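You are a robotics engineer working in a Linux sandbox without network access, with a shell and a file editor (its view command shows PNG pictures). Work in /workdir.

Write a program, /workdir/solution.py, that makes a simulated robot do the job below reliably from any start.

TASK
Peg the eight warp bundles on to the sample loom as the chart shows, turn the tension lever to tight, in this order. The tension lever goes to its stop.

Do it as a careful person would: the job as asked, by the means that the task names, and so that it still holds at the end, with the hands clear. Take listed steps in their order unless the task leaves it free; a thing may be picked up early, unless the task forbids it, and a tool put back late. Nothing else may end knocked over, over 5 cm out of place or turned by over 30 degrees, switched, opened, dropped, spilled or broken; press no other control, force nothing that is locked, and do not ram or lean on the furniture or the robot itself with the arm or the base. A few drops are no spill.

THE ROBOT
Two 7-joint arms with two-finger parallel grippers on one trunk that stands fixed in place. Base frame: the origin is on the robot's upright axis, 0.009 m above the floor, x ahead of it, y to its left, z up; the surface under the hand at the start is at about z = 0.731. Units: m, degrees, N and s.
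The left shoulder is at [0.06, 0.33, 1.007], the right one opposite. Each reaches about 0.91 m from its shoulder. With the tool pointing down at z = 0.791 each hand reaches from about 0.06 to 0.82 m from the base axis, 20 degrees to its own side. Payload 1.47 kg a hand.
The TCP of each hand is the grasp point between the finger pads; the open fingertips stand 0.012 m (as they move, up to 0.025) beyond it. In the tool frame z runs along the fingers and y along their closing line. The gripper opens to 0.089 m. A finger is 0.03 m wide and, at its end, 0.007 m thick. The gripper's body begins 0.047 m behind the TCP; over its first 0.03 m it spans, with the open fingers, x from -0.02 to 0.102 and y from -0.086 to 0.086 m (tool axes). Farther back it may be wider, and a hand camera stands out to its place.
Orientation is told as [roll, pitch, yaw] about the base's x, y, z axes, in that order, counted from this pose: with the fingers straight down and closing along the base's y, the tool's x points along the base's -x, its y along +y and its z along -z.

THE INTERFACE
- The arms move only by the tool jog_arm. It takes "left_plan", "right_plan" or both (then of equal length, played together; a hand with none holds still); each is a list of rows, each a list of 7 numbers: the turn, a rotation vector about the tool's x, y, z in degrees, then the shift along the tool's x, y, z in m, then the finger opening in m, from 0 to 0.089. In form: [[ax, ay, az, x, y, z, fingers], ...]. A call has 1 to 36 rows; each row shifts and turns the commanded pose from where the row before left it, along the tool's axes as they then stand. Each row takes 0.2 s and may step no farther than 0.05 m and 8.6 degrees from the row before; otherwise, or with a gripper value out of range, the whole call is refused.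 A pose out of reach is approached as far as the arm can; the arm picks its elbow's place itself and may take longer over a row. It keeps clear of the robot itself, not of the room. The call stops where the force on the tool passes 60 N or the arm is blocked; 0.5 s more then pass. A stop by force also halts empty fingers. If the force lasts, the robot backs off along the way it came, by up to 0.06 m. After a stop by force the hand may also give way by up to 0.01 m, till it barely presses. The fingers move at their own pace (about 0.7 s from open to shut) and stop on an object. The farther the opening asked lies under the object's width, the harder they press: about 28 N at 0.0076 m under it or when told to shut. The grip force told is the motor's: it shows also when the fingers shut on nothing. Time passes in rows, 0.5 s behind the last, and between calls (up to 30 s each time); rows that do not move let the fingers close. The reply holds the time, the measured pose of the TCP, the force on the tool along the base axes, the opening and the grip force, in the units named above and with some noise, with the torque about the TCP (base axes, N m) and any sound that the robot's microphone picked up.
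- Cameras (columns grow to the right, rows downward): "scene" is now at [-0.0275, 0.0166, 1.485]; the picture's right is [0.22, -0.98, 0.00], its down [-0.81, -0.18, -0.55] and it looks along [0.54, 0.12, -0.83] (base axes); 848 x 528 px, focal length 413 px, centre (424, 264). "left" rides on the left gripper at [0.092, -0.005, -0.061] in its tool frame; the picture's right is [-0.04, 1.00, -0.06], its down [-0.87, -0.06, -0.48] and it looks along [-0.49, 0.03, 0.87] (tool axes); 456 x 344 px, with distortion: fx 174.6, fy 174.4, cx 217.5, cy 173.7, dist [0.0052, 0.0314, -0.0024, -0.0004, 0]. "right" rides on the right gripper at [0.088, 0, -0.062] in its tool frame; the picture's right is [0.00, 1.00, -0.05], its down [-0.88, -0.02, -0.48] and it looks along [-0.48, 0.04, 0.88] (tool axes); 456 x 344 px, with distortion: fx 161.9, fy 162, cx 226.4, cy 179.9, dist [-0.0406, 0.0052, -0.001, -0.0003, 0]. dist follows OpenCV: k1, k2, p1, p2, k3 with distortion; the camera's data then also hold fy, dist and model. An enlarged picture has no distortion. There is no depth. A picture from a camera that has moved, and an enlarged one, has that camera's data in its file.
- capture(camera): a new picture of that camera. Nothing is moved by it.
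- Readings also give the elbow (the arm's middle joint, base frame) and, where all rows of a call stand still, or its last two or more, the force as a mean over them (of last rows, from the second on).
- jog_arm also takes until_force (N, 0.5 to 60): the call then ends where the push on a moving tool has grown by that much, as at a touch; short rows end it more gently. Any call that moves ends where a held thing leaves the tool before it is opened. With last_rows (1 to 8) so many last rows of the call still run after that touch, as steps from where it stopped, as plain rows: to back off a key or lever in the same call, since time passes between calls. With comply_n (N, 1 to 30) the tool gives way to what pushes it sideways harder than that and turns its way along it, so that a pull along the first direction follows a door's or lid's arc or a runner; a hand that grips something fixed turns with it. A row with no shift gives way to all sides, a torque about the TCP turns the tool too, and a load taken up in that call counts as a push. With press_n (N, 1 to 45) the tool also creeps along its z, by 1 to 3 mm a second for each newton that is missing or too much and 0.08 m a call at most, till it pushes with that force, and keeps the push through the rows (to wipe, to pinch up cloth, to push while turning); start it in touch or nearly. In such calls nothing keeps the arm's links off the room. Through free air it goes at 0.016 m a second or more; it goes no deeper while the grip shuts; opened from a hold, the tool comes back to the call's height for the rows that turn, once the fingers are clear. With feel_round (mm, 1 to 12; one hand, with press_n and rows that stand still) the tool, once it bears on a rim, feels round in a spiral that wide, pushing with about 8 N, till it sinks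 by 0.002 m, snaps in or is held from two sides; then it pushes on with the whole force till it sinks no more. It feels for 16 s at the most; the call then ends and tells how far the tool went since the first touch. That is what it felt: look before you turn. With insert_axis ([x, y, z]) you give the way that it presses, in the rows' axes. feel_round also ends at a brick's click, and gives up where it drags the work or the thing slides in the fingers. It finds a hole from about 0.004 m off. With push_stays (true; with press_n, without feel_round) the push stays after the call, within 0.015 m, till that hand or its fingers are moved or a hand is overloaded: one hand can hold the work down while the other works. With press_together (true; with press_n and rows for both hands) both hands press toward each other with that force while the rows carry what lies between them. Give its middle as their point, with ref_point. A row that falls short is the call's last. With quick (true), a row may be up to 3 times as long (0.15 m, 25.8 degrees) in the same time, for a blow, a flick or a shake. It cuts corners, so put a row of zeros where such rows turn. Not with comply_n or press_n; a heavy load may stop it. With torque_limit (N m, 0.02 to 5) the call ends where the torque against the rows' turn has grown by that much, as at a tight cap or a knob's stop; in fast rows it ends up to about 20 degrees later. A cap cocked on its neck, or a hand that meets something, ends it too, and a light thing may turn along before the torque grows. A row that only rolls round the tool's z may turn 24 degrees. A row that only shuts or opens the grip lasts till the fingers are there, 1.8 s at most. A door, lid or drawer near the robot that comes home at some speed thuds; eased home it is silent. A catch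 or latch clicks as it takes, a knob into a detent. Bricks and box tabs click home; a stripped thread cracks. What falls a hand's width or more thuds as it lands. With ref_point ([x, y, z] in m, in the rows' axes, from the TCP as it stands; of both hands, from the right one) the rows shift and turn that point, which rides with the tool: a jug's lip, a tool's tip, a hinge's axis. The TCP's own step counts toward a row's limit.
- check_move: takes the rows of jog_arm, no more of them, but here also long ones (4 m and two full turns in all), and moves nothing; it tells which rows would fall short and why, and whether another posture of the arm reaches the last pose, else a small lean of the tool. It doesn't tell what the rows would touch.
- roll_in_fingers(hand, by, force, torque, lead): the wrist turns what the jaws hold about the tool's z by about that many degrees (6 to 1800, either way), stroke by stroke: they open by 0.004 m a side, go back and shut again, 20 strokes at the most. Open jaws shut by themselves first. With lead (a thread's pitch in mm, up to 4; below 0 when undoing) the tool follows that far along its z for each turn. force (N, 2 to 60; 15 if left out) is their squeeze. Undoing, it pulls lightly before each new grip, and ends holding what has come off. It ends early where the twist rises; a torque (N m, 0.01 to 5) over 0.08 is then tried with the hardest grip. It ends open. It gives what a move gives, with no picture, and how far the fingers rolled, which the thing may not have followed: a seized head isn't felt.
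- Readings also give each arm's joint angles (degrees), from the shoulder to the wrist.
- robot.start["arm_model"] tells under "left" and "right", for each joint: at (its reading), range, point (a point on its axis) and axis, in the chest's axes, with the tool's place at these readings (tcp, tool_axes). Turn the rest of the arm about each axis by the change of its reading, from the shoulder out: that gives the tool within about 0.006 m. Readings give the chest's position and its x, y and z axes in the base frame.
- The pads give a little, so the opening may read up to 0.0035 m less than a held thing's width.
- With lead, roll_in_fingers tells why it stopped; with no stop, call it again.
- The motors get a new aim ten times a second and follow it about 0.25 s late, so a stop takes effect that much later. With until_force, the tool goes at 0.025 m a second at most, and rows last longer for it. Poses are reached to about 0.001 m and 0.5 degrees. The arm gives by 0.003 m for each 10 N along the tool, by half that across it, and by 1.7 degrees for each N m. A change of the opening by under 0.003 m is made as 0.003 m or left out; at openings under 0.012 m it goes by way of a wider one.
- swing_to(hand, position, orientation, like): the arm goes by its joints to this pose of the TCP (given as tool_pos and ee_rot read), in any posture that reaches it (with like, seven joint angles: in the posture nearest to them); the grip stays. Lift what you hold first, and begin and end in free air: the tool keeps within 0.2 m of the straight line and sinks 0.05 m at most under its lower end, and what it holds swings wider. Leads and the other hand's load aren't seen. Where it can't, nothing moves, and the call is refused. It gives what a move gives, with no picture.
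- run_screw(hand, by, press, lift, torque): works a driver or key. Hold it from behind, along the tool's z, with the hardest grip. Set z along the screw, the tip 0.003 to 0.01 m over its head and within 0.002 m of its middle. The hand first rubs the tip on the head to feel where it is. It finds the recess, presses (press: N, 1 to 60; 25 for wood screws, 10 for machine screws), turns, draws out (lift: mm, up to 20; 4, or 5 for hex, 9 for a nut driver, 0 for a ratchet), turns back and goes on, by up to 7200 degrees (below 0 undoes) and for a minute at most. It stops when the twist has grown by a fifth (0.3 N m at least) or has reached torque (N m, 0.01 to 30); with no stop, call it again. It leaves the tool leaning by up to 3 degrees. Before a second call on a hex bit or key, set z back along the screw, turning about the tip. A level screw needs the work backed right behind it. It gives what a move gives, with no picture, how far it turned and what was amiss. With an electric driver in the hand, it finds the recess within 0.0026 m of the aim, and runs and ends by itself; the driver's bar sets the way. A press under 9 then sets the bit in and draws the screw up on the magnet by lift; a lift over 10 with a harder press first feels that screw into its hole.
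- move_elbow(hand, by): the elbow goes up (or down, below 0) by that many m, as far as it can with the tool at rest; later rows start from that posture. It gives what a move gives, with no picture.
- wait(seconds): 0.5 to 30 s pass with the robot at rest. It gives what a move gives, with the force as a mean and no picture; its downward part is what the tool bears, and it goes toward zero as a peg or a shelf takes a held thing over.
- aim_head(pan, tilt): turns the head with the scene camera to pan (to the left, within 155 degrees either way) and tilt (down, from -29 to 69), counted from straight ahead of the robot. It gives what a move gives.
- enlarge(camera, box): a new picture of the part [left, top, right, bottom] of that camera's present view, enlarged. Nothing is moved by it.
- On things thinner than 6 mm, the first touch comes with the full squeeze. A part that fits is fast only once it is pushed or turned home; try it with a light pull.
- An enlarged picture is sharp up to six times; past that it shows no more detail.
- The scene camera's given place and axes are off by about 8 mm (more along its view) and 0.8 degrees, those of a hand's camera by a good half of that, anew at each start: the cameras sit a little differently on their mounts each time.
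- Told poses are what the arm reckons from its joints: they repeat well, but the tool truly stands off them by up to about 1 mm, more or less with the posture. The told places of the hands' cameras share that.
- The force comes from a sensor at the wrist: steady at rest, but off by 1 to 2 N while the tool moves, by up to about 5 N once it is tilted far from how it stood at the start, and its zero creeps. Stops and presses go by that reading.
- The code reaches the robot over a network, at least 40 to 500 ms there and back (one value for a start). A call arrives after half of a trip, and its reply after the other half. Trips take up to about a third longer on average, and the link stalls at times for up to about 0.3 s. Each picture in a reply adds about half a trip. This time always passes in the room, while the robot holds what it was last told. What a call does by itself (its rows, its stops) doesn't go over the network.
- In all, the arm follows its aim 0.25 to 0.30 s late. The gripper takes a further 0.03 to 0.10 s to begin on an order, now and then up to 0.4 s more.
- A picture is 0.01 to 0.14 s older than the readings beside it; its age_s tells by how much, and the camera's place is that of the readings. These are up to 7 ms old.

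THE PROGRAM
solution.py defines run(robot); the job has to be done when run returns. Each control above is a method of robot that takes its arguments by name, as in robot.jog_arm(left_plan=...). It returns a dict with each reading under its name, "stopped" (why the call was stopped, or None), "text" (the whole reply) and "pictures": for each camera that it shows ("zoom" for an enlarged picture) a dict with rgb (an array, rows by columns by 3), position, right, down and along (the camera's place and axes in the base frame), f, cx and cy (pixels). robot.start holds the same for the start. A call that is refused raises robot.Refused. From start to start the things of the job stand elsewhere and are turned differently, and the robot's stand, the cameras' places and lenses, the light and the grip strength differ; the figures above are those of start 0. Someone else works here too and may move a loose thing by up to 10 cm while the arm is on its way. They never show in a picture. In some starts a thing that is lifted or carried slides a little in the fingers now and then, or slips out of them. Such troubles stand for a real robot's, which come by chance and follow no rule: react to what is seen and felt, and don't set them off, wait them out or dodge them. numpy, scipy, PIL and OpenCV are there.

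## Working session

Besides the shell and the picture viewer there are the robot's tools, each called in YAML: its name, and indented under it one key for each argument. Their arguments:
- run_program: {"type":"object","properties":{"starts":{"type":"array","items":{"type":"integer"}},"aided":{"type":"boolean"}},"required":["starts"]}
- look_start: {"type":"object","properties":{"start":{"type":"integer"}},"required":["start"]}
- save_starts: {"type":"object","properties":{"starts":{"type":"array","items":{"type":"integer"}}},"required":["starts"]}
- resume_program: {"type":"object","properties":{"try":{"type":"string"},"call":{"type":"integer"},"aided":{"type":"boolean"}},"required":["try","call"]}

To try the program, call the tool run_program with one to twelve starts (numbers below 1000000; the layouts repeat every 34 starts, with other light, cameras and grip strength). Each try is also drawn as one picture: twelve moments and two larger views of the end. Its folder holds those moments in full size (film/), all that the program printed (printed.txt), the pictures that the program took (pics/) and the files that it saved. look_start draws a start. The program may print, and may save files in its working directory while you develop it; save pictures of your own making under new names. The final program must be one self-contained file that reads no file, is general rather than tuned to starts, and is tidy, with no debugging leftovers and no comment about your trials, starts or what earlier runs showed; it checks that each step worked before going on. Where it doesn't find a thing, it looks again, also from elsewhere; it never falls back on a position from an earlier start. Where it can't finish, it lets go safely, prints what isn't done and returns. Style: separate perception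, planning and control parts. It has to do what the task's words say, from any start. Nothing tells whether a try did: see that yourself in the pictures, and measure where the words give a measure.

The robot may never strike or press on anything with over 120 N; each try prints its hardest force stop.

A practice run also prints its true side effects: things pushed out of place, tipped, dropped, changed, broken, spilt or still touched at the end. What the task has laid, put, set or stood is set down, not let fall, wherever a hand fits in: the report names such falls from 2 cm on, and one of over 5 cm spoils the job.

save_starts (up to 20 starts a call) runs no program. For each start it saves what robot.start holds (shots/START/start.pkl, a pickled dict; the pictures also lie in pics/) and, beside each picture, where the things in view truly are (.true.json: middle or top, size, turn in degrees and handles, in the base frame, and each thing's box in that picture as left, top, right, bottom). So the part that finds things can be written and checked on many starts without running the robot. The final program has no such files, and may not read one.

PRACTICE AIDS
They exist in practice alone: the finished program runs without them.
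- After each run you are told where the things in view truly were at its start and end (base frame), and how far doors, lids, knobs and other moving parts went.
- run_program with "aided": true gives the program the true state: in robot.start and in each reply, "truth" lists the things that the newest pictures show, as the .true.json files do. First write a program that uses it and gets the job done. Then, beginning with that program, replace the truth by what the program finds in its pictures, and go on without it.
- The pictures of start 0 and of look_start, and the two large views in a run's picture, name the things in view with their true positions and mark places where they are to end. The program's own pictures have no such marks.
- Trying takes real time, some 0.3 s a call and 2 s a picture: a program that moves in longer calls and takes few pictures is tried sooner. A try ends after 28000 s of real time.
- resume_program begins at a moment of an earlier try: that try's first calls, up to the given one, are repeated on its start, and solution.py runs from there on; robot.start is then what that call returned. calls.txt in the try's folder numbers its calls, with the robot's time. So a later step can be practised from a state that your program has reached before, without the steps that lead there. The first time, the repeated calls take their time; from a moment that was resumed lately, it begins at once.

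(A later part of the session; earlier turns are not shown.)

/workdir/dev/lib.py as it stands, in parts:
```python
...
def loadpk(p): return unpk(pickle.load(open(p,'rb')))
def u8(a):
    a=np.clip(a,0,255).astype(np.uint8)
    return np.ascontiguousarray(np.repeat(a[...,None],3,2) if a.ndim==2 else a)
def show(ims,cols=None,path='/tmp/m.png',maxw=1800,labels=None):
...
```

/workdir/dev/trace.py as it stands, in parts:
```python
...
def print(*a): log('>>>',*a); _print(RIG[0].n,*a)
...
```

```bash
cd /workdir && cat src/m_kin.py src/q_setup.py dev/trace.py dev/e_grasp.py dev/e_own.py dev/lib.py build.sh dev/ed.py
```

```text
# ======================================================================================
# Planning: the arms
# ======================================================================================

class Kinematics:
    """One arm's joints, in degrees."""

    def __init__(self, model, chest):
        self.at, self.limits = np.array(model["at"]), np.array(model["range"])
        self.points = apply(chest, model["point"])
        self.axes = unit(np.array(model["axis"]) @ chest[:3, :3].T)
        self.skews = np.array([np.cross(np.eye(3), axis) for axis in self.axes])
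        tool_axes = Rotation.from_matrix(np.array(model["tool_axes"]).T).as_matrix()
        self.tool = chest @ pose_of(model["tcp"], tool_axes)
        self.shoulder, self.wrist = self.points[0], apply(inverse(self.tool), self.points[5])

    def forward(self, joints):
        """The tool's pose, and a point and the direction of each joint's axis."""
        moved, points, axes = np.eye(4), [], []
        for angle, point, axis, skew in zip(np.radians(joints - self.at), self.points, self.axes, self.skews):
            points.append(apply(moved, point))
            axes.append(moved[:3, :3] @ axis)
            turned = np.eye(3) + np.sin(angle) * skew + (1 - np.cos(angle)) * skew @ skew
            moved = moved @ pose_of(point - turned @ point, turned)
        return moved @ self.tool, np.array(points), np.array(axes)

    def solve(self, goal, joints, free=np.ones(7)):
        """The posture nearest to `joints` that reaches the goal, limits aside; None if there is none."""
        for _ in range(50):
            tool, points, axes = self.forward(joints)
            error = np.r_[goal[:3, 3] - tool[:3, 3], 0.3 * np.radians(rotvec(goal[:3, :3] @ tool[:3, :3].T))]
            if norm(error) < 3e-4:
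                return joints
            jacobian = np.vstack([np.cross(axes, tool[:3, 3] - points).T, 0.3 * axes.T]) * free
            step = np.degrees(jacobian.T @ np.linalg.solve(jacobian @ jacobian.T + 2e-4 * np.eye(6), error))
            joints = joints + step * min(1.0, 20.0 / np.abs(step).max())
        return None

    def spare(self, joints):
        """How far the posture is from the nearest joint limit."""
        return np.min([joints - self.limits[:, 0], self.limits[:, 1] - joints])

    def elbow_up(self, goal):
        """The posture with the elbow on top and the wrist bent the natural way; None if out of reach."""
        seed = np.array([0.0, 10.0, 0.0, 100.0, 0.0, 80.0, 0.0])
        facing = heading(self.forward(seed)[0][:3, 3] - self.shoulder)
        wrist = goal[:3, 3] - 0.25 * goal[:3, 2]
        seed[0] = wrap(heading(wrist - self.shoulder) - facing) * np.sign(self.axes[0, 2])
        seeds = [seed + [0, 0, 0, 0, twist, 0, 0] for twist in range(-150, 151, 50)]
        seed = max(seeds, key=lambda joints: self.forward(joints)[0][:3, 2] @ goal[:3, 2])
        tool, _, axes = self.forward(seed)
        seed[6] = heading(tool[:3, :3].T @ goal[:3, 0]) * np.sign(axes[6] @ tool[:3, 2])
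        joints = self.solve(goal, seed, free=np.array([1, 1, 0, 1, 1, 1, 1]))
        if joints is None:
            return None
        joints = wrap(joints)
        return joints if self.spare(joints) > 4.0 else None

    def ease(self, goal):
        """How many degrees the arm is from a joint limit or from being stretched out at this pose."""
        joints = self.elbow_up(goal)
        return -90.0 if joints is None else min(self.spare(joints), joints[3] - 20.0)


# ======================================================================================
# Control: getting to know the workplace
# ======================================================================================

def park(hand):
    goal = pose_of([0.42, 0.04 + 0.40 * hand.side, 1.10], turn(Z, -60.0 * hand.side) @ FINGERS_DOWN)
    if not hand.is_at(goal):
        hand.swing(goal)


def locate_loom(rig):
    park(rig.right)
    for x, y, distance, tilt in ((0.5, 0.08, 0.40, 0), (0.5, 0.08, 0.33, 20), (0.5, -0.1, 0.38, 10),
                                 (0.5, 0.26, 0.38, 10), (0.62, 0.08, 0.38, 25)):
        middle = np.array([x, y, ROUGH_BAR_HEIGHT])
        rig.left.swing(rig.left.viewpoint(middle, distance, -80.0, tilt))
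        loom = find_loom(rig.left.look(middle, 0.27), middle)
        if loom is not None:
            return loom
    raise Trouble("the loom was not found")


def measure_loom(rig, loom):
    """Sight the holes from many sides, which also tells how each camera sits on its hand."""
    middle = loom.holes.mean((0, 1))
    sightings, miss = {hand: [] for hand in rig.hands}, np.inf
    for hand in rig.hands:
        park(hand.other)
        for distance, yaw, tilt, sway in ((0.25, 35, 30, 0), (0.22, 70, 35, -60), (0.34, 100, 25, 0), (0.22, 130, 30, 70),
                                          (0.21, 185, 0, 0), (0.25, 110, 10, 0), (0.28, 60, 15, -30), (0.23, 90, 20, 30)):
            bearing = hand.bearing(middle)
            goal = hand.viewpoint(middle, distance, bearing - hand.side * yaw, tilt, bearing + hand.side * sway)
            if len(sightings[hand]) == 5 or hand.kinematics.elbow_up(goal) is None:
                continue
            hand.swing(goal)
            view = hand.look(loom.holes, 0.025)
            found = sight_holes(view, loom)
            if len(found) >= 6:
                sightings[hand].append((view.seen_from(view.pose @ inverse(hand.correction)), found))
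                loom, corrections, miss = adjust(loom, sightings)
                for camera, correction in corrections.items():
                    camera.correction = correction
    if miss > 0.001 or min(map(len, sightings.values())) < 3:
        raise Trouble("the loom's holes could not be measured")
    return loom


def study_chart(hand, loom):
    """The colours of the lanes, from the chart that stands behind the loom."""
    for y, distance, tilt, yaw in ((0.32, 0.42, 50, 70), (0.36, 0.46, 58, 90), (0.22, 0.42, 45, 60),
                                   (0.0, 0.50, 55, 70), (-0.25, 0.55, 60, 70)):
        target = loom.point(0.40, y, 0.04)
        goal = hand.viewpoint(target, distance, hand.bearing(target) - hand.side * yaw, tilt, hand.bearing(target))
        if hand.kinematics.elbow_up(goal) is None:
            continue
        hand.swing(goal)
        wide = hand.look(target, 0.3)
        for outline in list(ladders(wide))[::3]:
            palette = read_chart(hand.look(wide.eye + distance * wide.rays(outline), 0.03))
            if palette is not None:
                return palette
    raise Trouble("the chart could not be read")




# ---- development tracing ----
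import pickle, time, functools, traceback
np.set_printoptions(precision=4, suppress=True, linewidth=200)
RIG=[None]; OUT=[]
_print=print; TROUBLES=[]
def log(*a):
    with open('log.txt','a') as f: _print(f"[{getattr(RIG[0],'n',0)} t={RIG[0].readings['t']:.0f}]",*a,file=f)
def print(*a): log('>>>',*a); _print(RIG[0].n,*a)
def pk(o):
    if isinstance(o,View): return dict(view=1,rgb=np.clip(o.rgb,0,255).astype(np.uint8),pose=o.pose,f=o.f,centre=o.centre)
    if isinstance(o,(list,tuple)): return [pk(x) for x in o]
    if isinstance(o,dict): return {k:pk(x) for k,x in o.items()}
    return o
def keep(tag,o): pickle.dump(pk(o),open(f"d_{RIG[0].n:04d}_{tag}.pkl",'wb'))
def hook(owner,name,after=None,before=None):
    g=globals(); f=g[name] if owner is None else getattr(owner,name)
    def w(*a,**k):
        if before: before(*a,**k)
        r=f(*a,**k)
        if after: after(r,*a,**k)
        return r
    g.__setitem__(name,w) if owner is None else setattr(owner,name,w)
import sys
def who(n=3):
    f=sys._getframe(n)
    while f.f_code.co_name in ('w','move','grip','carry','<lambda>','<genexpr>','move_over','swing'): f=f.f_back
    return f.f_code.co_name
def _call(r,rig,control,**k):
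    RIG[0]=rig; rig.n=getattr(rig,'n',0)+1
    h=[l for l in r['text'].split('\n') if l.startswith('heard')]
    if r.get('stopped') or h: log('  !',who(),control,r.get('stopped'),h,[(x.width,x.force) for x in rig.hands])
hook(Rig,'call',_call)
def _at(hand,reply,loaded=False):
    if not loaded and not reply['stopped'] and not hand.is_at(hand.aim): log('  ! astray',who(),hand.name,hand.pose[:3,3]-hand.aim[:3,3],rotvec(hand.aim[:3,:3].T@hand.pose[:3,:3]),hand.joints,reply['text'][:200].replace('\n','|'))
hook(Hand,'arrived',before=_at)
def _seek(r,view,guesses,*a):
    log('  seek',who(),round(r[1],2),r[0].seat,r[0].axis.round(2),'gap',round(r[0].gap(guesses[0])*1000,1)); keep('peg_'+who(),[view,r[0].seat,r[0].axis,r[1]])
hook(None,'seek_peg',_seek)
def _fb(r,view,area,pegs,pal,gains): log('survey',{b.lane:(len(b.pegs),b.under or '') for b in r}); keep('survey',[view,[(p.seat,p.axis) for p in pegs],pal,gains])
hook(None,'find_bundles',_fb)
hook(Table,'choose',lambda r,t:log('CHOOSE',r[0].name,'lane',r[2].lane,'peg' if r[1].peg else 'CORD',round(r[1].cost,2),r[1].pose[:3,3],r[1].pose[:3,2].round(2)))
hook(Table,'pinch',lambda r,t,h,*a:log('pinched',h.width,round(r.cost,2),h.held and h.held.at(HEAD_MIDDLE),h.force))
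hook(Table,'lay_down',lambda r,t,h:log('laid down',t.loom.local(h.pose[:3,3])))
hook(Station,'catch',lambda r,s,h:log('catch',h.name,h.width,'length',round(s.length,3),h.joints.round()))
hook(Station,'let_hang',lambda r,s,h:log('let_hang',h.name,h.width))
hook(Station,'inspect',lambda r,s:log('inspect',r,[h.held and (round(angle_between(h.held.axis,HELD.axis)),((h.held.at(HEAD_MIDDLE)-HELD.at(HEAD_MIDDLE))*1000).round(1)) for h in s.rig.hands]))
hook(None,'share_out',lambda r,hands,loom,lane:log('LANE',lane,[(h.name,loom.local(s.hole)[0].round(2),round(s.yaw-loom.yaw)) for h,s in r.items()]))
hook(None,'enter',lambda r,h,s,f:log('enter',h.name,r,((apply(h.pose,h.held.at(PIN_TIP))-s.hole)*1000).round(1),h.force-f))
hook(None,'standing_gap',lambda r,h,s:log('gap',h.name,r and round(r*1000,1)))
def _look(r,h,*a):
    w=who()
    if w in ('bring_over','standing_gap'): keep('view_'+w,[r,h.pose,h.held and [h.held.seat,h.held.axis],a[0]])
hook(Hand,'look',_look)
def _ch(r,v,g):
    if who()=='bring_over': log('hole',None if r is None else ((r-g)*1000).round(1))
hook(None,'centre_hole',_ch)
PUSH=[]
hook(None,'clicked',lambda r,rig:PUSH.append([h.force.round().astype(int).tolist() for h in rig.hands]))
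hook(None,'push_home',lambda r,h,*a:log('push',h.name,r,[p[h.side<0] for p in PUSH][-4:],len(PUSH)),lambda *a:PUSH.clear())
hook(None,'lever_angle',lambda r,v:(log('lever',r),keep('lever',v)))
hook(None,'pull_lever',lambda r,*a:log('stop at',r))
hook(None,'measure_loom',lambda r,rig,l:(log('loom',r.numbers()),keep('loom',[r.numbers(),[h.correction for h in rig.hands]])))
exec(open('/workdir/dev/lib.py').read())
for s in [int(a) for a in sys.argv[1:]] or DEV:
    d=survey2(s); loom=d['loom']; pal=d['palette']
    boards={}; pale=np.zeros(PLAN.shape[:2],bool); B=[]
    for name,y in (('right',-.35),('left',.35)):
        v=d[name]; corners=lattice([.12-.27,.12+.27],[y-.27,y+.27],[LYING]).reshape(-1,3)
        area=footprint(corners)&~LOOM_AREA
        pegs=find_pegs(v,area); g=white_balance(v,pegs) if pegs else np.ones(3)
        b,p=find_furniture(v,pegs); pale|=p
        for f,sz in b: boards.setdefault(f[1,3]>0,(f,sz))
        ground=ground_heights(loom,boards.values(),pale,set())
        bs=find_bundles(v,area&~pale,pegs,pal,g)
        for x in bs: x.pegs=[settled(p,v.eye,ground) for p in x.pegs]
        B+=bs
    T=Table.__new__(Table); T.loom=loom; T.boards=boards; T.pale=pale; T.strung=set(); T.sightings={0:B}
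    out=[]; t0=time.time()
    for b in B:
        o=[]
        for peg in [*b.pegs,None]:
            ter=T.terrain(but_peg=peg) if peg else T.terrain(but_cord=b.lane)
            gs=peg_grasps(peg,ter,T.cords()) if peg else cord_grasps(b,ter,T.cords(b.lane))
            g=best_grasp(gs,ter,lambda p:0.0)
            o.append(f"{g.cost:.1f}" if g else '-')
        out.append(f"{b.lane}:{'/'.join(o)}({len(gs)}){b.under or ''}")
    print(s,' '.join(out),f'{time.time()-t0:.0f}s',[np.round(free_strip(T.terrain(),sd),2).tolist() for sd in (1,-1)],flush=True)
exec(open('/workdir/dev/lib.py').read())
import re
def own_fit(view, held):
    def as_measured(peg):
        return [*(peg.axis - held.axis) / 0.03, (peg.seat - held.seat) @ held.axis / 0.001]
    fits = [snap_peg([view], held.moved(pose_of([x, y, 0.0])), as_measured, (0.0011, 0.0011, 0.0008, 0.0006))
            for x in np.arange(-0.006, 0.0061, 0.0008) for y in (-0.0007, 0.0007)]
    return max(fits, key=lambda fit: fit[1])
ims=[];labs=[]
for s in range(12):
    L=open(f'/workdir/runs/019_start{s}/log.txt').read().split('\n'); o=[[],[]]
    for k,f in enumerate(sorted(glob.glob(f'/workdir/runs/019_start{s}/d_*view_bring_over.pkl'))):
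        v,pose,(seat,axis),pts=loadpk(f); held=Peg(seat,axis); v=v.within(pose); n=int(f[-24:-20])
        p,share=own_fit(v,held)
        d=-(pose[:3,:3]@(p.at(PIN_TIP)-held.at(PIN_TIP)))*1000
        name=['left','right'][k%2]
        e=[l for l in L if f'] enter {name}' in l and 0<int(l[1:].split()[0])-n<16]
        e=np.fromstring(re.search(r'(?:True|False) \[([^]]*)\]',e[0]).group(1),sep=' ') if e else np.full(3,np.nan)
        o[k%2].append(f'{share:.2f} {d[0]:.1f},{d[1]:.1f}/{e[0]:.1f},{e[1]:.1f}')
        if k in (4,5) or share<0.3: ims.append(drawpeg(v,p,300,-0.003,True)); labs.append(f'{s} {n} {share:.2f}')
    print(s,'L',' | '.join(o[0][:7])); print(s,'R',' | '.join(o[1][:7]))
show(ims[:24],6,labels=labs)
import glob, pickle, sys, os, time, json
for _f in sorted(glob.glob('/workdir/src/[a-z]_*.py')): exec(compile(open(_f).read(), _f, 'exec'))
from PIL import Image
np.set_printoptions(precision=4, suppress=True, linewidth=200)
def unpk(o):
    if isinstance(o,dict) and o.get('view')==1: return View(o['rgb'].astype(np.float32),o['pose'],o['f'],o['centre'])
    if isinstance(o,list): return [unpk(x) for x in o]
    if isinstance(o,dict): return {k:unpk(x) for k,x in o.items()}
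    return o
def loadpk(p): return unpk(pickle.load(open(p,'rb')))
def u8(a):
    a=np.clip(a,0,255).astype(np.uint8)
    return np.ascontiguousarray(np.repeat(a[...,None],3,2) if a.ndim==2 else a)
def show(ims,cols=None,path='/tmp/m.png',maxw=1800,labels=None):
    ims=[u8(i) for i in ims]; cols=cols or len(ims)
    h=max(i.shape[0] for i in ims); w=max(i.shape[1] for i in ims)
    W=np.zeros((h*((len(ims)+cols-1)//cols),w*cols,3),np.uint8)
    for k,i in enumerate(ims):
        if labels: cv2.putText(i,str(labels[k]),(2,14),0,0.5,(255,255,0),1)
        W[(k//cols)*h:(k//cols)*h+i.shape[0],(k%cols)*w:(k%cols)*w+i.shape[1]]=i
    im=Image.fromarray(W)
    if im.width>maxw: im=im.resize((maxw,int(im.height*maxw/im.width)),Image.LANCZOS)
    im.save(path)
def pic(path):
    d=json.load(open(path[:-4]+'.json')); d['rgb']=np.array(Image.open(path).convert('RGB')); return view_of(d)
def survey(s):
    """Survey of dev start s with corrected camera poses."""
    new=s in (4,6,7,8,10); d=loadpk(f'/workdir/runs/{"009" if new else "008"}_start{s}/survey.pkl')
    def fix(o,c):
        if isinstance(o,View): o.pose=o.pose@c
        elif isinstance(o,list): [fix(x,c) for x in o]
    for k,v in d.items():
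        if isinstance(k,tuple) and k[1] in ('left','right') and not new: fix(v,d['corr'][k[1]])
    for h in d['sight']: fix(d['sight'][h],d['corr'][h])
    d['loom']=Loom.from_numbers(d['loom']); return d
def plane(v,frame,ax,const,r0,r1,res=0.0005,grid=0.02):
    """Rectify on a plane of the frame; ax=(vertical axis, horizontal axis)."""
    a=np.arange(r0[1],r0[0],-res); b=np.arange(r1[0],r1[1],res); P=np.full((len(a),len(b),3),const,float)
    P[...,ax[0]]=a[:,None]; P[...,ax[1]]=b[None,:]; W=apply(frame,P); im=u8(v.colours(W)*v.shows(W)[...,None])
    for g in np.arange(-1,1,grid):
        i=int(round((r0[1]-g)/res)); j=int(round((g-r1[0])/res))
        if 0<=i<len(a): im[i,::4]=(0,255,255); cv2.putText(im,str(round(g*1000)),(0,i),0,0.35,(255,255,0),1)
        if 0<=j<len(b): im[::4,j]=(0,255,255); cv2.putText(im,str(round(g*1000)),(j,10),0,0.35,(255,255,0),1)
    return im
def drawpeg(v,pegs,size=450,margin=0.012,inner=True):
    pegs=pegs if isinstance(pegs,list) else [pegs]
    px=v.project(pegs[0].ends); c=px.mean(0); r=(0.026+margin)*v.f/((pegs[0].seat-v.eye)@v.pose[:3,2]); k=size/(2*r)
    M=np.array([[k,0,size/2-k*c[0]],[0,k,size/2-k*c[1]]]); im=u8(cv2.warpAffine(v.rgb,M,(size,size),flags=cv2.INTER_CUBIC))
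    for p,col in zip(pegs,[(0,255,0),(255,0,0),(0,128,255)]*9):
        for q in v.project(peg_edges(p,v.eye,inner)[0])@M[:,:2].T+M[:,2]: cv2.circle(im,tuple(int(x) for x in np.clip(np.round(q*4),-9999,9999)),4,col,-1,cv2.LINE_AA,2)
    return im
def survey2(s):
    d=loadpk(f'/workdir/runs/017_start{s}/survey.pkl'); d['loom']=Loom.from_numbers(d['loom']); return d
DEV=[0,1,2,3,5,6,7,8,9,10,11]
cd /workdir; cat src/[a-z]_*.py "$@" > solution.py; python3 -B -c "import solution"
class F:
    def __init__(s,n):
        import glob; s.p=glob.glob(f'/workdir/src/{n}_*.py')[0] if len(n)==1 else n; s.t=open(s.p).read()
    def rep(s,a,b):
        assert s.t.count(a)==1,(s.t.count(a),a); s.t=s.t.replace(a,b); return s.w()
    def span(s,a,b,new):
        i=s.t.index(a); j=s.t.index(b,i+1) if b else len(s.t); s.t=s.t[:i]+new+s.t[j:]; return s.w()
    def w(s): open(s.p,'w').write(s.t); return s
```

```bash
cd /workdir && cat dev/e_table.py; ls runs/019_start4 | head -20; ls runs/019_start4/film | head -30; ls runs | tail -15
```

```text
exec(open('/workdir/dev/lib.py').read())
ims=[];labs=[]
def scene(s):
    fn=f'/tmp/sc{s}.pkl'
    if not os.path.exists(fn):
        fs=sorted(glob.glob(f'/workdir/runs/019_start{s}/d_*survey.pkl'))[:2]; return [loadpk(f) for f in fs]
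for s in [int(a) for a in sys.argv[1:]]:
    for (v,pegs,pal,g),y in zip(scene(s),(-.33,.33)):
        pegs=[Peg(*p) for p in pegs]; t0=time.time()
        B=find_bundles(v,pegs,pal/g)
        print(s,y,{b.lane:(len(b.pegs),len(b.cord),int(b.shows.sum()),b.under or '') for b in B},f'{time.time()-t0:.1f}s')
        res=0.00075; x1=.34; y0=y-.225
        im=plane(v,np.eye(4),(0,1),LYING,(-.11,x1),(y0,y0+.45),res,5)
        for b in B:
            for p,sh in zip(b.cord,b.shows): cv2.circle(im,(int(round((p[1]-y0)/res)),int(round((x1-p[0])/res))),1,(0,0,0) if sh else (255,0,0),-1)
            p=b.pegs[0].at(HEAD_END); cv2.putText(im,f"{b.lane}{'<'+str(list(b.under)) if b.under else ''}",(int((p[1]-y0)/res),int((x1-p[0])/res)),0,0.5,(255,255,0),1)
        ims.append(im); labs.append(s)
show(ims,3,labels=labs)
calls.txt
d_0024_loom.pkl
d_0034_survey.pkl
d_0041_survey.pkl
d_0045_peg_look_again.pkl
d_0055_peg_seek.pkl
d_0056_peg_seek.pkl
d_0057_peg_seek.pkl
d_0068_peg_seek.pkl
d_0069_peg_seek.pkl
d_0070_peg_seek.pkl
d_0077_peg_inspect.pkl
d_0078_peg_inspect.pkl
d_0082_view_bring_over.pkl
d_0083_view_bring_over.pkl
d_0120_view_standing_gap.pkl
d_0149_view_standing_gap.pkl
d_0176_view_standing_gap.pkl
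d_0177_view_standing_gap.pkl
d_0186_survey.pkl
00_0s.png
01_47s.png
02_125s.png
03_221s.png
04_350s.png
05_550s.png
06_795s.png
07_980s.png
08_1206s.png
09_1566s.png
10_1928s.png
11_2361s.png
018_start0
018_start2
018_start3
019_start0
019_start1
019_start10
019_start11
019_start2
019_start3
019_start4
019_start5
019_start6
019_start7
019_start8
019_start9
```

```bash
cd /workdir && rm -f /tmp/m.png; python3 dev/e_table.py 3 4 10
```

```text
3 -0.33 {6: (2, 60, 59, ''), 1: (2, 60, 57, ''), 5: (2, 58, 55, ''), 3: (2, 57, 43, '')} 4.7s
3 0.33 {0: (2, 60, 56, ''), 7: (2, 59, 59, ''), 4: (2, 57, 56, ''), 2: (2, 59, 53, {0})} 4.5s
4 -0.33 {3: (2, 59, 56, ''), 6: (2, 59, 56, ''), 1: (2, 62, 53, ''), 5: (1, 62, 35, '')} 4.0s
4 0.33 {2: (2, 59, 48, {0}), 0: (2, 60, 47, {2}), 7: (2, 61, 59, {0, 2}), 4: (2, 59, 50, '')} 4.5s
10 -0.33 {6: (2, 60, 58, {3}), 3: (2, 59, 58, ''), 5: (2, 61, 61, ''), 1: (2, 58, 51, '')} 4.5s
10 0.33 {0: (2, 58, 55, {2}), 7: (2, 59, 46, ''), 2: (2, 60, 58, {0, 7}), 4: (2, 61, 55, '')} 4.3s
```

View /tmp/m.png

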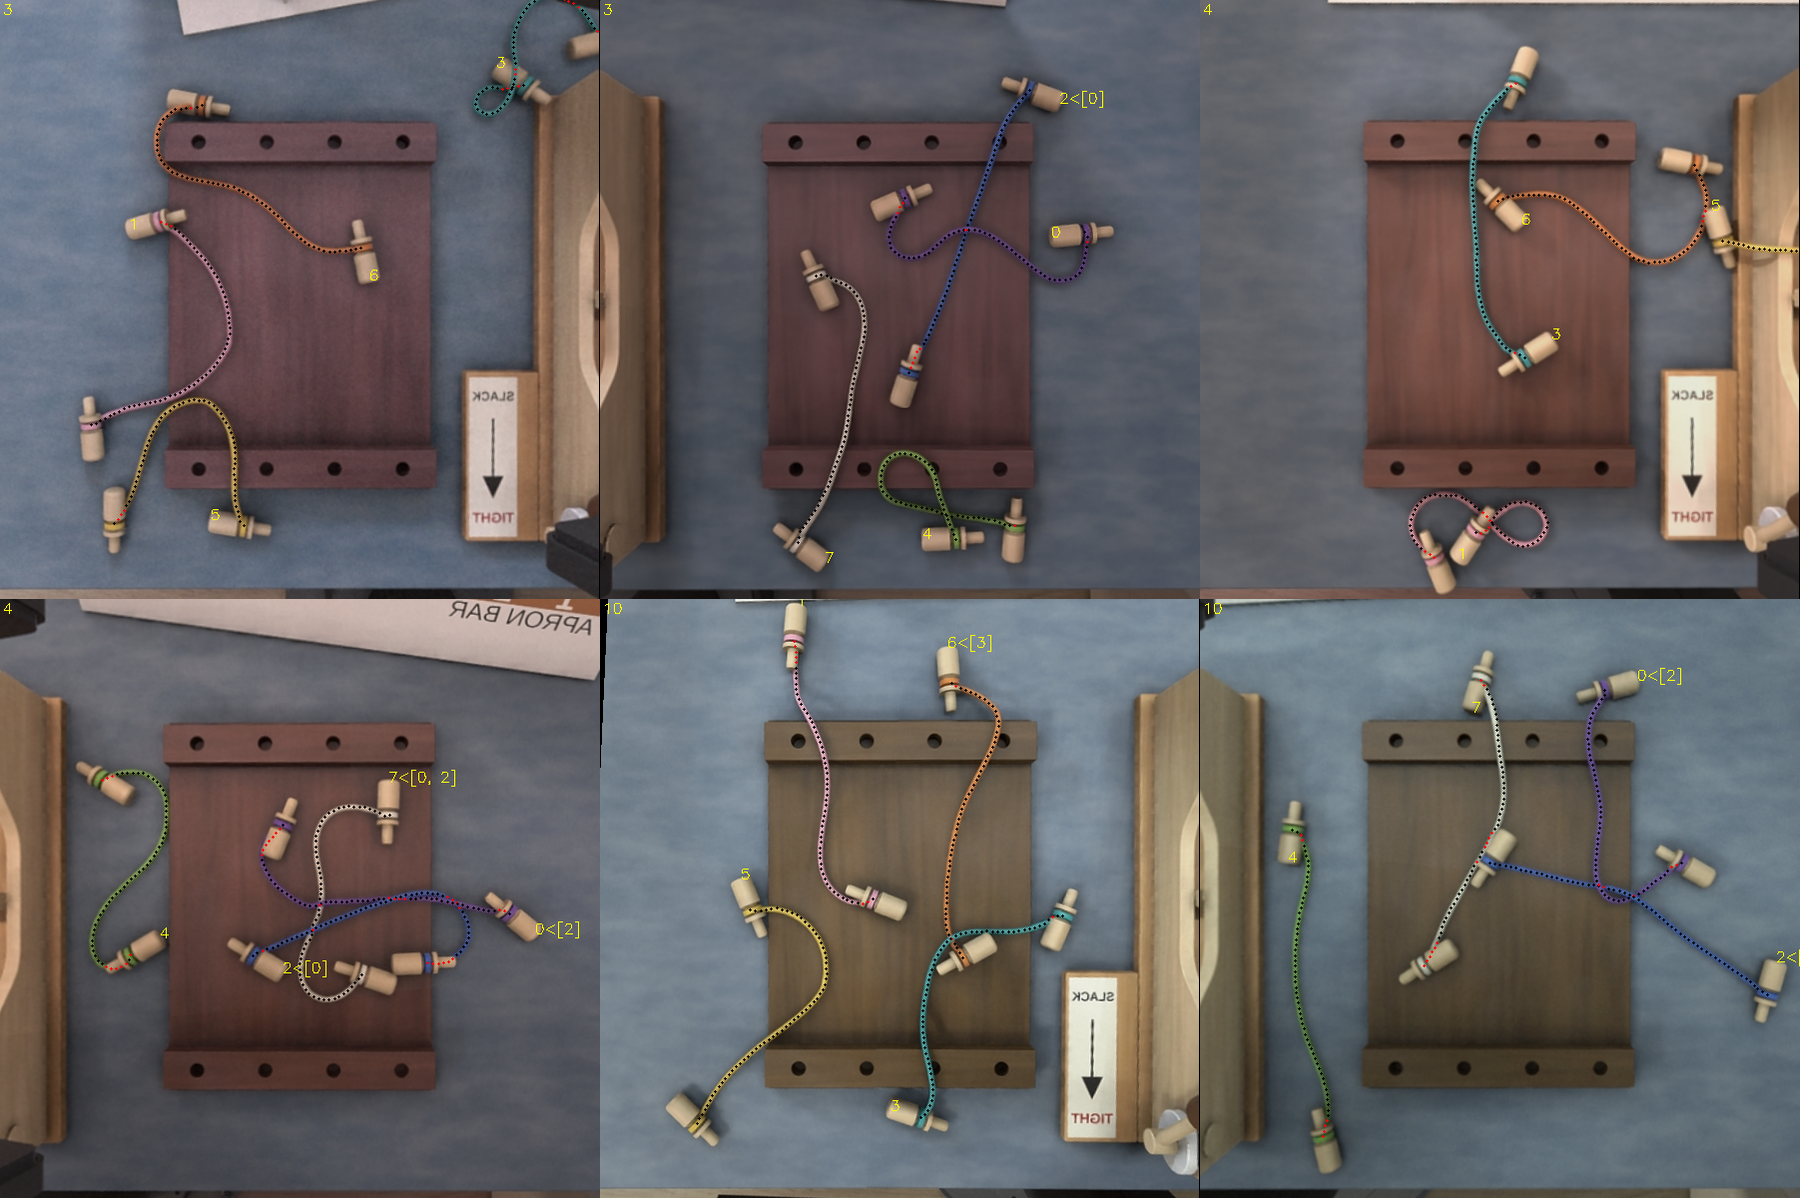

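View /workdir/start0/pics/000_scene.png

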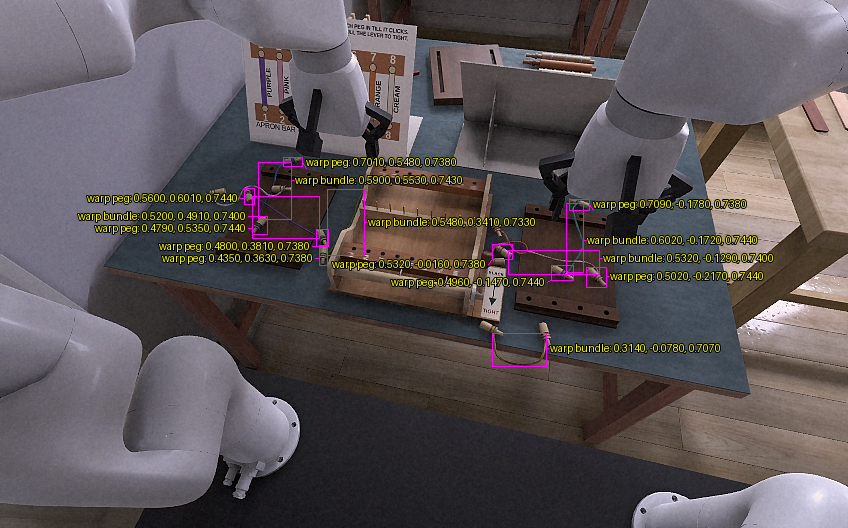

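```bash
cd /workdir && for s in 10 0 11; do echo == $s; grep -A4 CHOOSE runs/019_start$s/log.txt | grep -B3 '>>>' | cut -c1-260 | head -14; done
```

```text
== 10
[491 t=906] CHOOSE left lane 4 peg 2.76 [-0.0866  0.2075 -0.0453] [-0.33 -0.09 -0.94]
[495 t=930]   seek look_again 0.78 [-0.0569  0.1961 -0.0668] [ 0.97 -0.24 -0.01] gap 3.2
[497 t=936]   ! pinch jog_arm stopped in row 14 (left hand): the force on the tool changed by as much as was asked; the commanded pose now lies on the row's line, as far along as the tool got [] [(0.0251, array([0.4, 0.3, 2.1])), (0.0888, array([ 0.4,  0.2, -0
[497 t=936] >>> Trying again: the fingers met something on their way down.
--
[633 t=1146] CHOOSE left lane 7 peg 1.21 [ 0.0701  0.2818 -0.043 ] [ 0.  0. -1.]
[636 t=1164]   seek look_again 0.88 [ 0.0627  0.2696 -0.059 ] [-0.54 -0.84  0.  ] gap 2.8
[638 t=1170]   ! pinch jog_arm stopped in row 15 (left hand): the force on the tool changed by as much as was asked; the commanded pose now lies on the row's line, as far along as the tool got [] [(0.0257, array([-0.5,  0.4,  0. ])), (0.0297, array([0.4, 0.4, 
[638 t=1170] >>> Trying again: the fingers met something on their way down.
--
[895 t=1595] CHOOSE left lane 4 peg 5.2 [-0.0867  0.208  -0.0453] [-0.33 -0.08 -0.94]
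[898 t=1609]   seek look_again 0.78 [-0.0568  0.1965 -0.0668] [ 0.97 -0.24 -0.  ] gap 5.4
[900 t=1615]   ! pinch jog_arm stopped in row 14 (left hand): the force on the tool changed by as much as was asked; the commanded pose now lies on the row's line, as far along as the tool got [] [(0.0257, array([-0.2,  0.1,  1.7])), (0.0304, array([0.5, 0.2, 
[900 t=1615] >>> Trying again: the fingers met something on their way down.
== 0
[411 t=683] CHOOSE left lane 2 peg 1.07 [ 0.0646  0.3659 -0.043 ] [ 0.  0. -1.]
[414 t=701]   seek look_again 0.92 [ 0.049   0.3646 -0.0604] [-0.99  0.13  0.01] gap 1.8
[416 t=707]   ! pinch jog_arm stopped in row 15 (left hand): the force on the tool changed by as much as was asked; the commanded pose now lies on the row's line, as far along as the tool got [] [(0.026, array([-0.1, -1. ,  3.4])), (0.0304, array([ 0.3, -0.1, 
[416 t=707] >>> Trying again: the fingers met something on their way down.
--
[678 t=1119] CHOOSE left lane 4 peg 4.33 [ 0.0323  0.1975 -0.0449] [ 0.18 -0.16 -0.97]
[682 t=1141]   seek look_again 0.87 [ 0.0037  0.189  -0.0662] [-0.96 -0.29 -0.  ] gap 1.0
[684 t=1147]   ! pinch jog_arm stopped in row 14 (left hand): the force on the tool changed by as much as was asked; the commanded pose now lies on the row's line, as far along as the tool got [] [(0.026, array([ 0.1, -0.3,  1.3])), (0.0889, array([ 0.2,  0.1,
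[684 t=1147] >>> Trying again: the fingers met something on their way down.
--
[716 t=1189] CHOOSE left lane 4 peg 6.79 [ 0.0331  0.1974 -0.0449] [ 0.17 -0.17 -0.97]
[720 t=1212]   seek look_again 0.88 [ 0.0041  0.189  -0.0663] [-0.96 -0.29  0.  ] gap 1.9
[722 t=1218]   ! pinch jog_arm stopped in row 14 (left hand): the force on the tool changed by as much as was asked; the commanded pose now lies on the row's line, as far along as the tool got [] [(0.0255, array([-0.6, -0.1,  1.6])), (0.0889, array([ 0.4,  0. 
[722 t=1218] >>> Trying again: the fingers met something on their way down.
== 11
[55 t=118]   seek seek 0.86 [ 0.516  -0.0983  1.2678] [ 0.07 -0.24  0.97] gap 17.3
--
[266 t=356] CHOOSE right lane 5 CORD 3.04 [-0.002  -0.1688  0.091 ] [-0. -0. -1.]
[271 t=388] >>> Trying again: the fingers did not get hold.
--
[323 t=498] survey {5: (1, ''), 6: (2, {1}), 1: (2, '')}
--
[337 t=518] CHOOSE right lane 5 CORD 5.52 [-0.0018 -0.1688  0.091 ] [-0. -0. -1.]
[342 t=547] >>> Trying again: the fingers did not get hold.
--
--
[559 t=938] CHOOSE right lane 1 CORD 3.12 [-0.0176 -0.4953 -0.049 ] [-0. -0. -1.]
[564 t=963]   ! pinch jog_arm stopped in row 15 (right hand): the force on the tool changed by as much as was asked; the commanded pose now lies on the row's line, as far along as the tool got [] [(0.0888, array([0. , 0.3, 0. ])), (0.0264, array([-0.2, -0.8,  
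[565 t=965] >>> Trying again: the fingers did not get hold.
```

```bash
cd /workdir && grep -n "survey\|CHOOSE\|>>>" runs/019_start4/log.txt | cut -c1-150 | sed -n 1,60p | tail -32; ls runs/019_start4/*survey* | tr '\n' ' '
```

```text
203:[841 t=1290] CHOOSE left lane 2 peg 1.38 [ 0.0673  0.3029 -0.043 ] [ 0.  0. -1.]
206:[846 t=1308] >>> Trying again: the fingers met something on their way down.
207:[858 t=1317] survey {5: (1, '')}
208:[865 t=1324] survey {7: (2, {2}), 2: (2, '')}
209:[865 t=1324] CHOOSE left lane 2 peg 3.46 [ 0.0482  0.421  -0.043 ] [ 0.  0. -1.]
212:[870 t=1343] >>> Trying again: the fingers met something on their way down.
213:[882 t=1352] survey {5: (1, '')}
214:[889 t=1359] survey {7: (2, {2}), 2: (2, '')}
215:[889 t=1359] CHOOSE left lane 2 peg 3.88 [ 0.0668  0.3024 -0.043 ] [ 0.  0. -1.]
218:[894 t=1377] >>> Trying again: the fingers met something on their way down.
219:[906 t=1386] survey {5: (1, '')}
220:[913 t=1394] survey {7: (2, {2}), 2: (2, '')}
221:[913 t=1394] CHOOSE left lane 2 peg 5.96 [ 0.0483  0.4208 -0.043 ] [ 0.  0. -1.]
224:[918 t=1414] >>> Trying again: the fingers met something on their way down.
225:[930 t=1423] survey {5: (1, '')}
226:[937 t=1430] survey {7: (2, {2}), 2: (2, '')}
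227:[937 t=1430] CHOOSE left lane 2 peg 5.94 [ 0.0673  0.3022 -0.043 ] [ 0.  0. -1.]
230:[942 t=1450] >>> Trying again: the fingers met something on their way down.
231:[954 t=1458] survey {5: (1, '')}
232:[961 t=1466] survey {2: (2, ''), 7: (2, {2})}
233:[961 t=1466] CHOOSE left lane 7 peg 2.35 [ 0.1924  0.394  -0.0388] [ 0.53  0.01 -0.85]
270:[1146 t=1699] survey {2: (2, ''), 7: (0, '')}
271:[1146 t=1699] CHOOSE left lane 2 CORD 3.06 [ 0.0372  0.355  -0.043 ] [-0. -0. -1.]
275:[1167 t=1755] survey {2: (2, ''), 7: (0, '')}
276:[1167 t=1755] CHOOSE left lane 2 peg 0.17 [ 0.097   0.5343 -0.049 ] [ 0.  0. -1.]
304:[1259 t=1907] survey {7: (0, '')}
305:[1265 t=1914] survey {5: (1, ''), 0: (0, ''), 1: (0, ''), 2: (0, ''), 3: (0, ''), 4: (0, ''), 6: (0, ''), 7: (0, '')}
306:[1273 t=1931] survey {5: (2, '')}
307:[1280 t=1942] survey {}
308:[1287 t=1952] survey {5: (1, '')}
309:[1294 t=1962] survey {}
310:[1301 t=1972] survey {}
runs/019_start4/d_0034_survey.pkl runs/019_start4/d_0041_survey.pkl runs/019_start4/d_0186_survey.pkl runs/019_start4/d_0285_survey.pkl runs/019_start4/d_0303_survey.pkl runs/019_start4/d_0310_survey.pkl runs/019_start4/d_0327_survey.pkl runs/019_start4/d_0334_survey.pkl runs/019_start4/d_0489_survey.pkl runs/019_start4/d_0511_survey.pkl runs/019_start4/d_0532_survey.pkl runs/019_start4/d_0693_survey.pkl runs/019_start4/d_0814_survey.pkl runs/019_start4/d_0834_survey.pkl runs/019_start4/d_0841_survey.pkl runs/019_start4/d_0858_survey.pkl runs/019_start4/d_0865_survey.pkl runs/019_start4/d_0882_survey.pkl runs/019_start4/d_0889_survey.pkl runs/019_start4/d_0906_survey.pkl runs/019_start4/d_0913_survey.pkl runs/019_start4/d_0930_survey.pkl runs/019_start4/d_0937_survey.pkl runs/019_start4/d_0954_survey.pkl runs/019_start4/d_0961_survey.pkl runs/019_start4/d_1146_survey.pkl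 runs/019_start4/d_1167_survey.pkl runs/019_start4/d_1259_survey.pkl runs/019_start4/d_1265_survey.pkl runs/019_start4/d_1273_survey.pkl runs/019_start4/d_1280_survey.pkl runs/019_start4/d_1287_survey.pkl runs/019_start4/d_1294_survey.pkl runs/019_start4/d_1301_survey.pkl runs/019_start4/d_1308_survey.pkl runs/019_start4/d_1317_survey.pkl runs/019_start4/d_1324_survey.pkl runs/019_start4/d_1330_survey.pkl runs/019_start4/d_1337_survey.pkl runs/019_start4/d_1344_survey.pkl runs/019_start4/d_1351_survey.pkl runs/019_start4/d_1358_survey.pkl runs/019_start4/d_1365_survey.pkl runs/019_start4/d_1372_survey.pkl runs/019_start4/d_1381_survey.pkl runs/019_start4/d_1388_survey.pkl runs/019_start4/d_1394_survey.pkl runs/019_start4/d_1401_survey.pkl runs/019_start4/d_1408_survey.pkl runs/019_start4/d_1415_survey.pkl runs/019_start4/d_1422_survey.pkl runs/019_start4/d_1429_survey.pkl runs/019_start4/d_1436_survey.pkl runs/019_start4/d_1445_survey.pkl runs/019_start4/d_1452_survey.pkl runs/019_start4/d_1458_survey.pkl runs/019_start4/d_1465_survey.pkl runs/019_start4/d_1472_survey.pkl runs/019_start4/d_1479_survey.pkl runs/019_start4/d_1486_survey.pkl runs/019_start4/d_1493_survey.pkl runs/019_start4/d_1500_survey.pkl runs/019_start4/d_1509_survey.pkl runs/019_start4/d_1516_survey.pkl runs/019_start4/d_1522_survey.pkl runs/019_start4/d_1529_survey.pkl runs/019_start4/d_1536_survey.pkl runs/019_start4/d_1543_survey.pkl runs/019_start4/d_1550_survey.pkl runs/019_start4/d_1557_survey.pkl runs/019_start4/d_1564_survey.pkl 
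```

```bash
cd /workdir && rm -f /tmp/m.png; python3 - <<'E'
exec(open('/workdir/dev/lib.py').read())
ims=[]
for n in (1265,1273):
    v,pegs,pal,g=loadpk(f'runs/019_start4/d_{n}_survey.pkl'); print([(p[0],p[1].round(2)) for p in pegs])
    im=u8(v.rgb); ims.append(cv2.resize(im,None,fx=800/im.shape[1],fy=800/im.shape[1],interpolation=cv2.INTER_AREA))
show(ims)
E
```

```text
[(array([ 0.283 , -0.0596, -0.0668]), array([-0.81,  0.58, -0.02]))]
[(array([ 0.1535, -0.1588, -0.0621]), array([-0.98,  0.2 , -0.03])), (array([ 0.2837, -0.0606, -0.0658]), array([-0.81,  0.58, -0.01]))]
```

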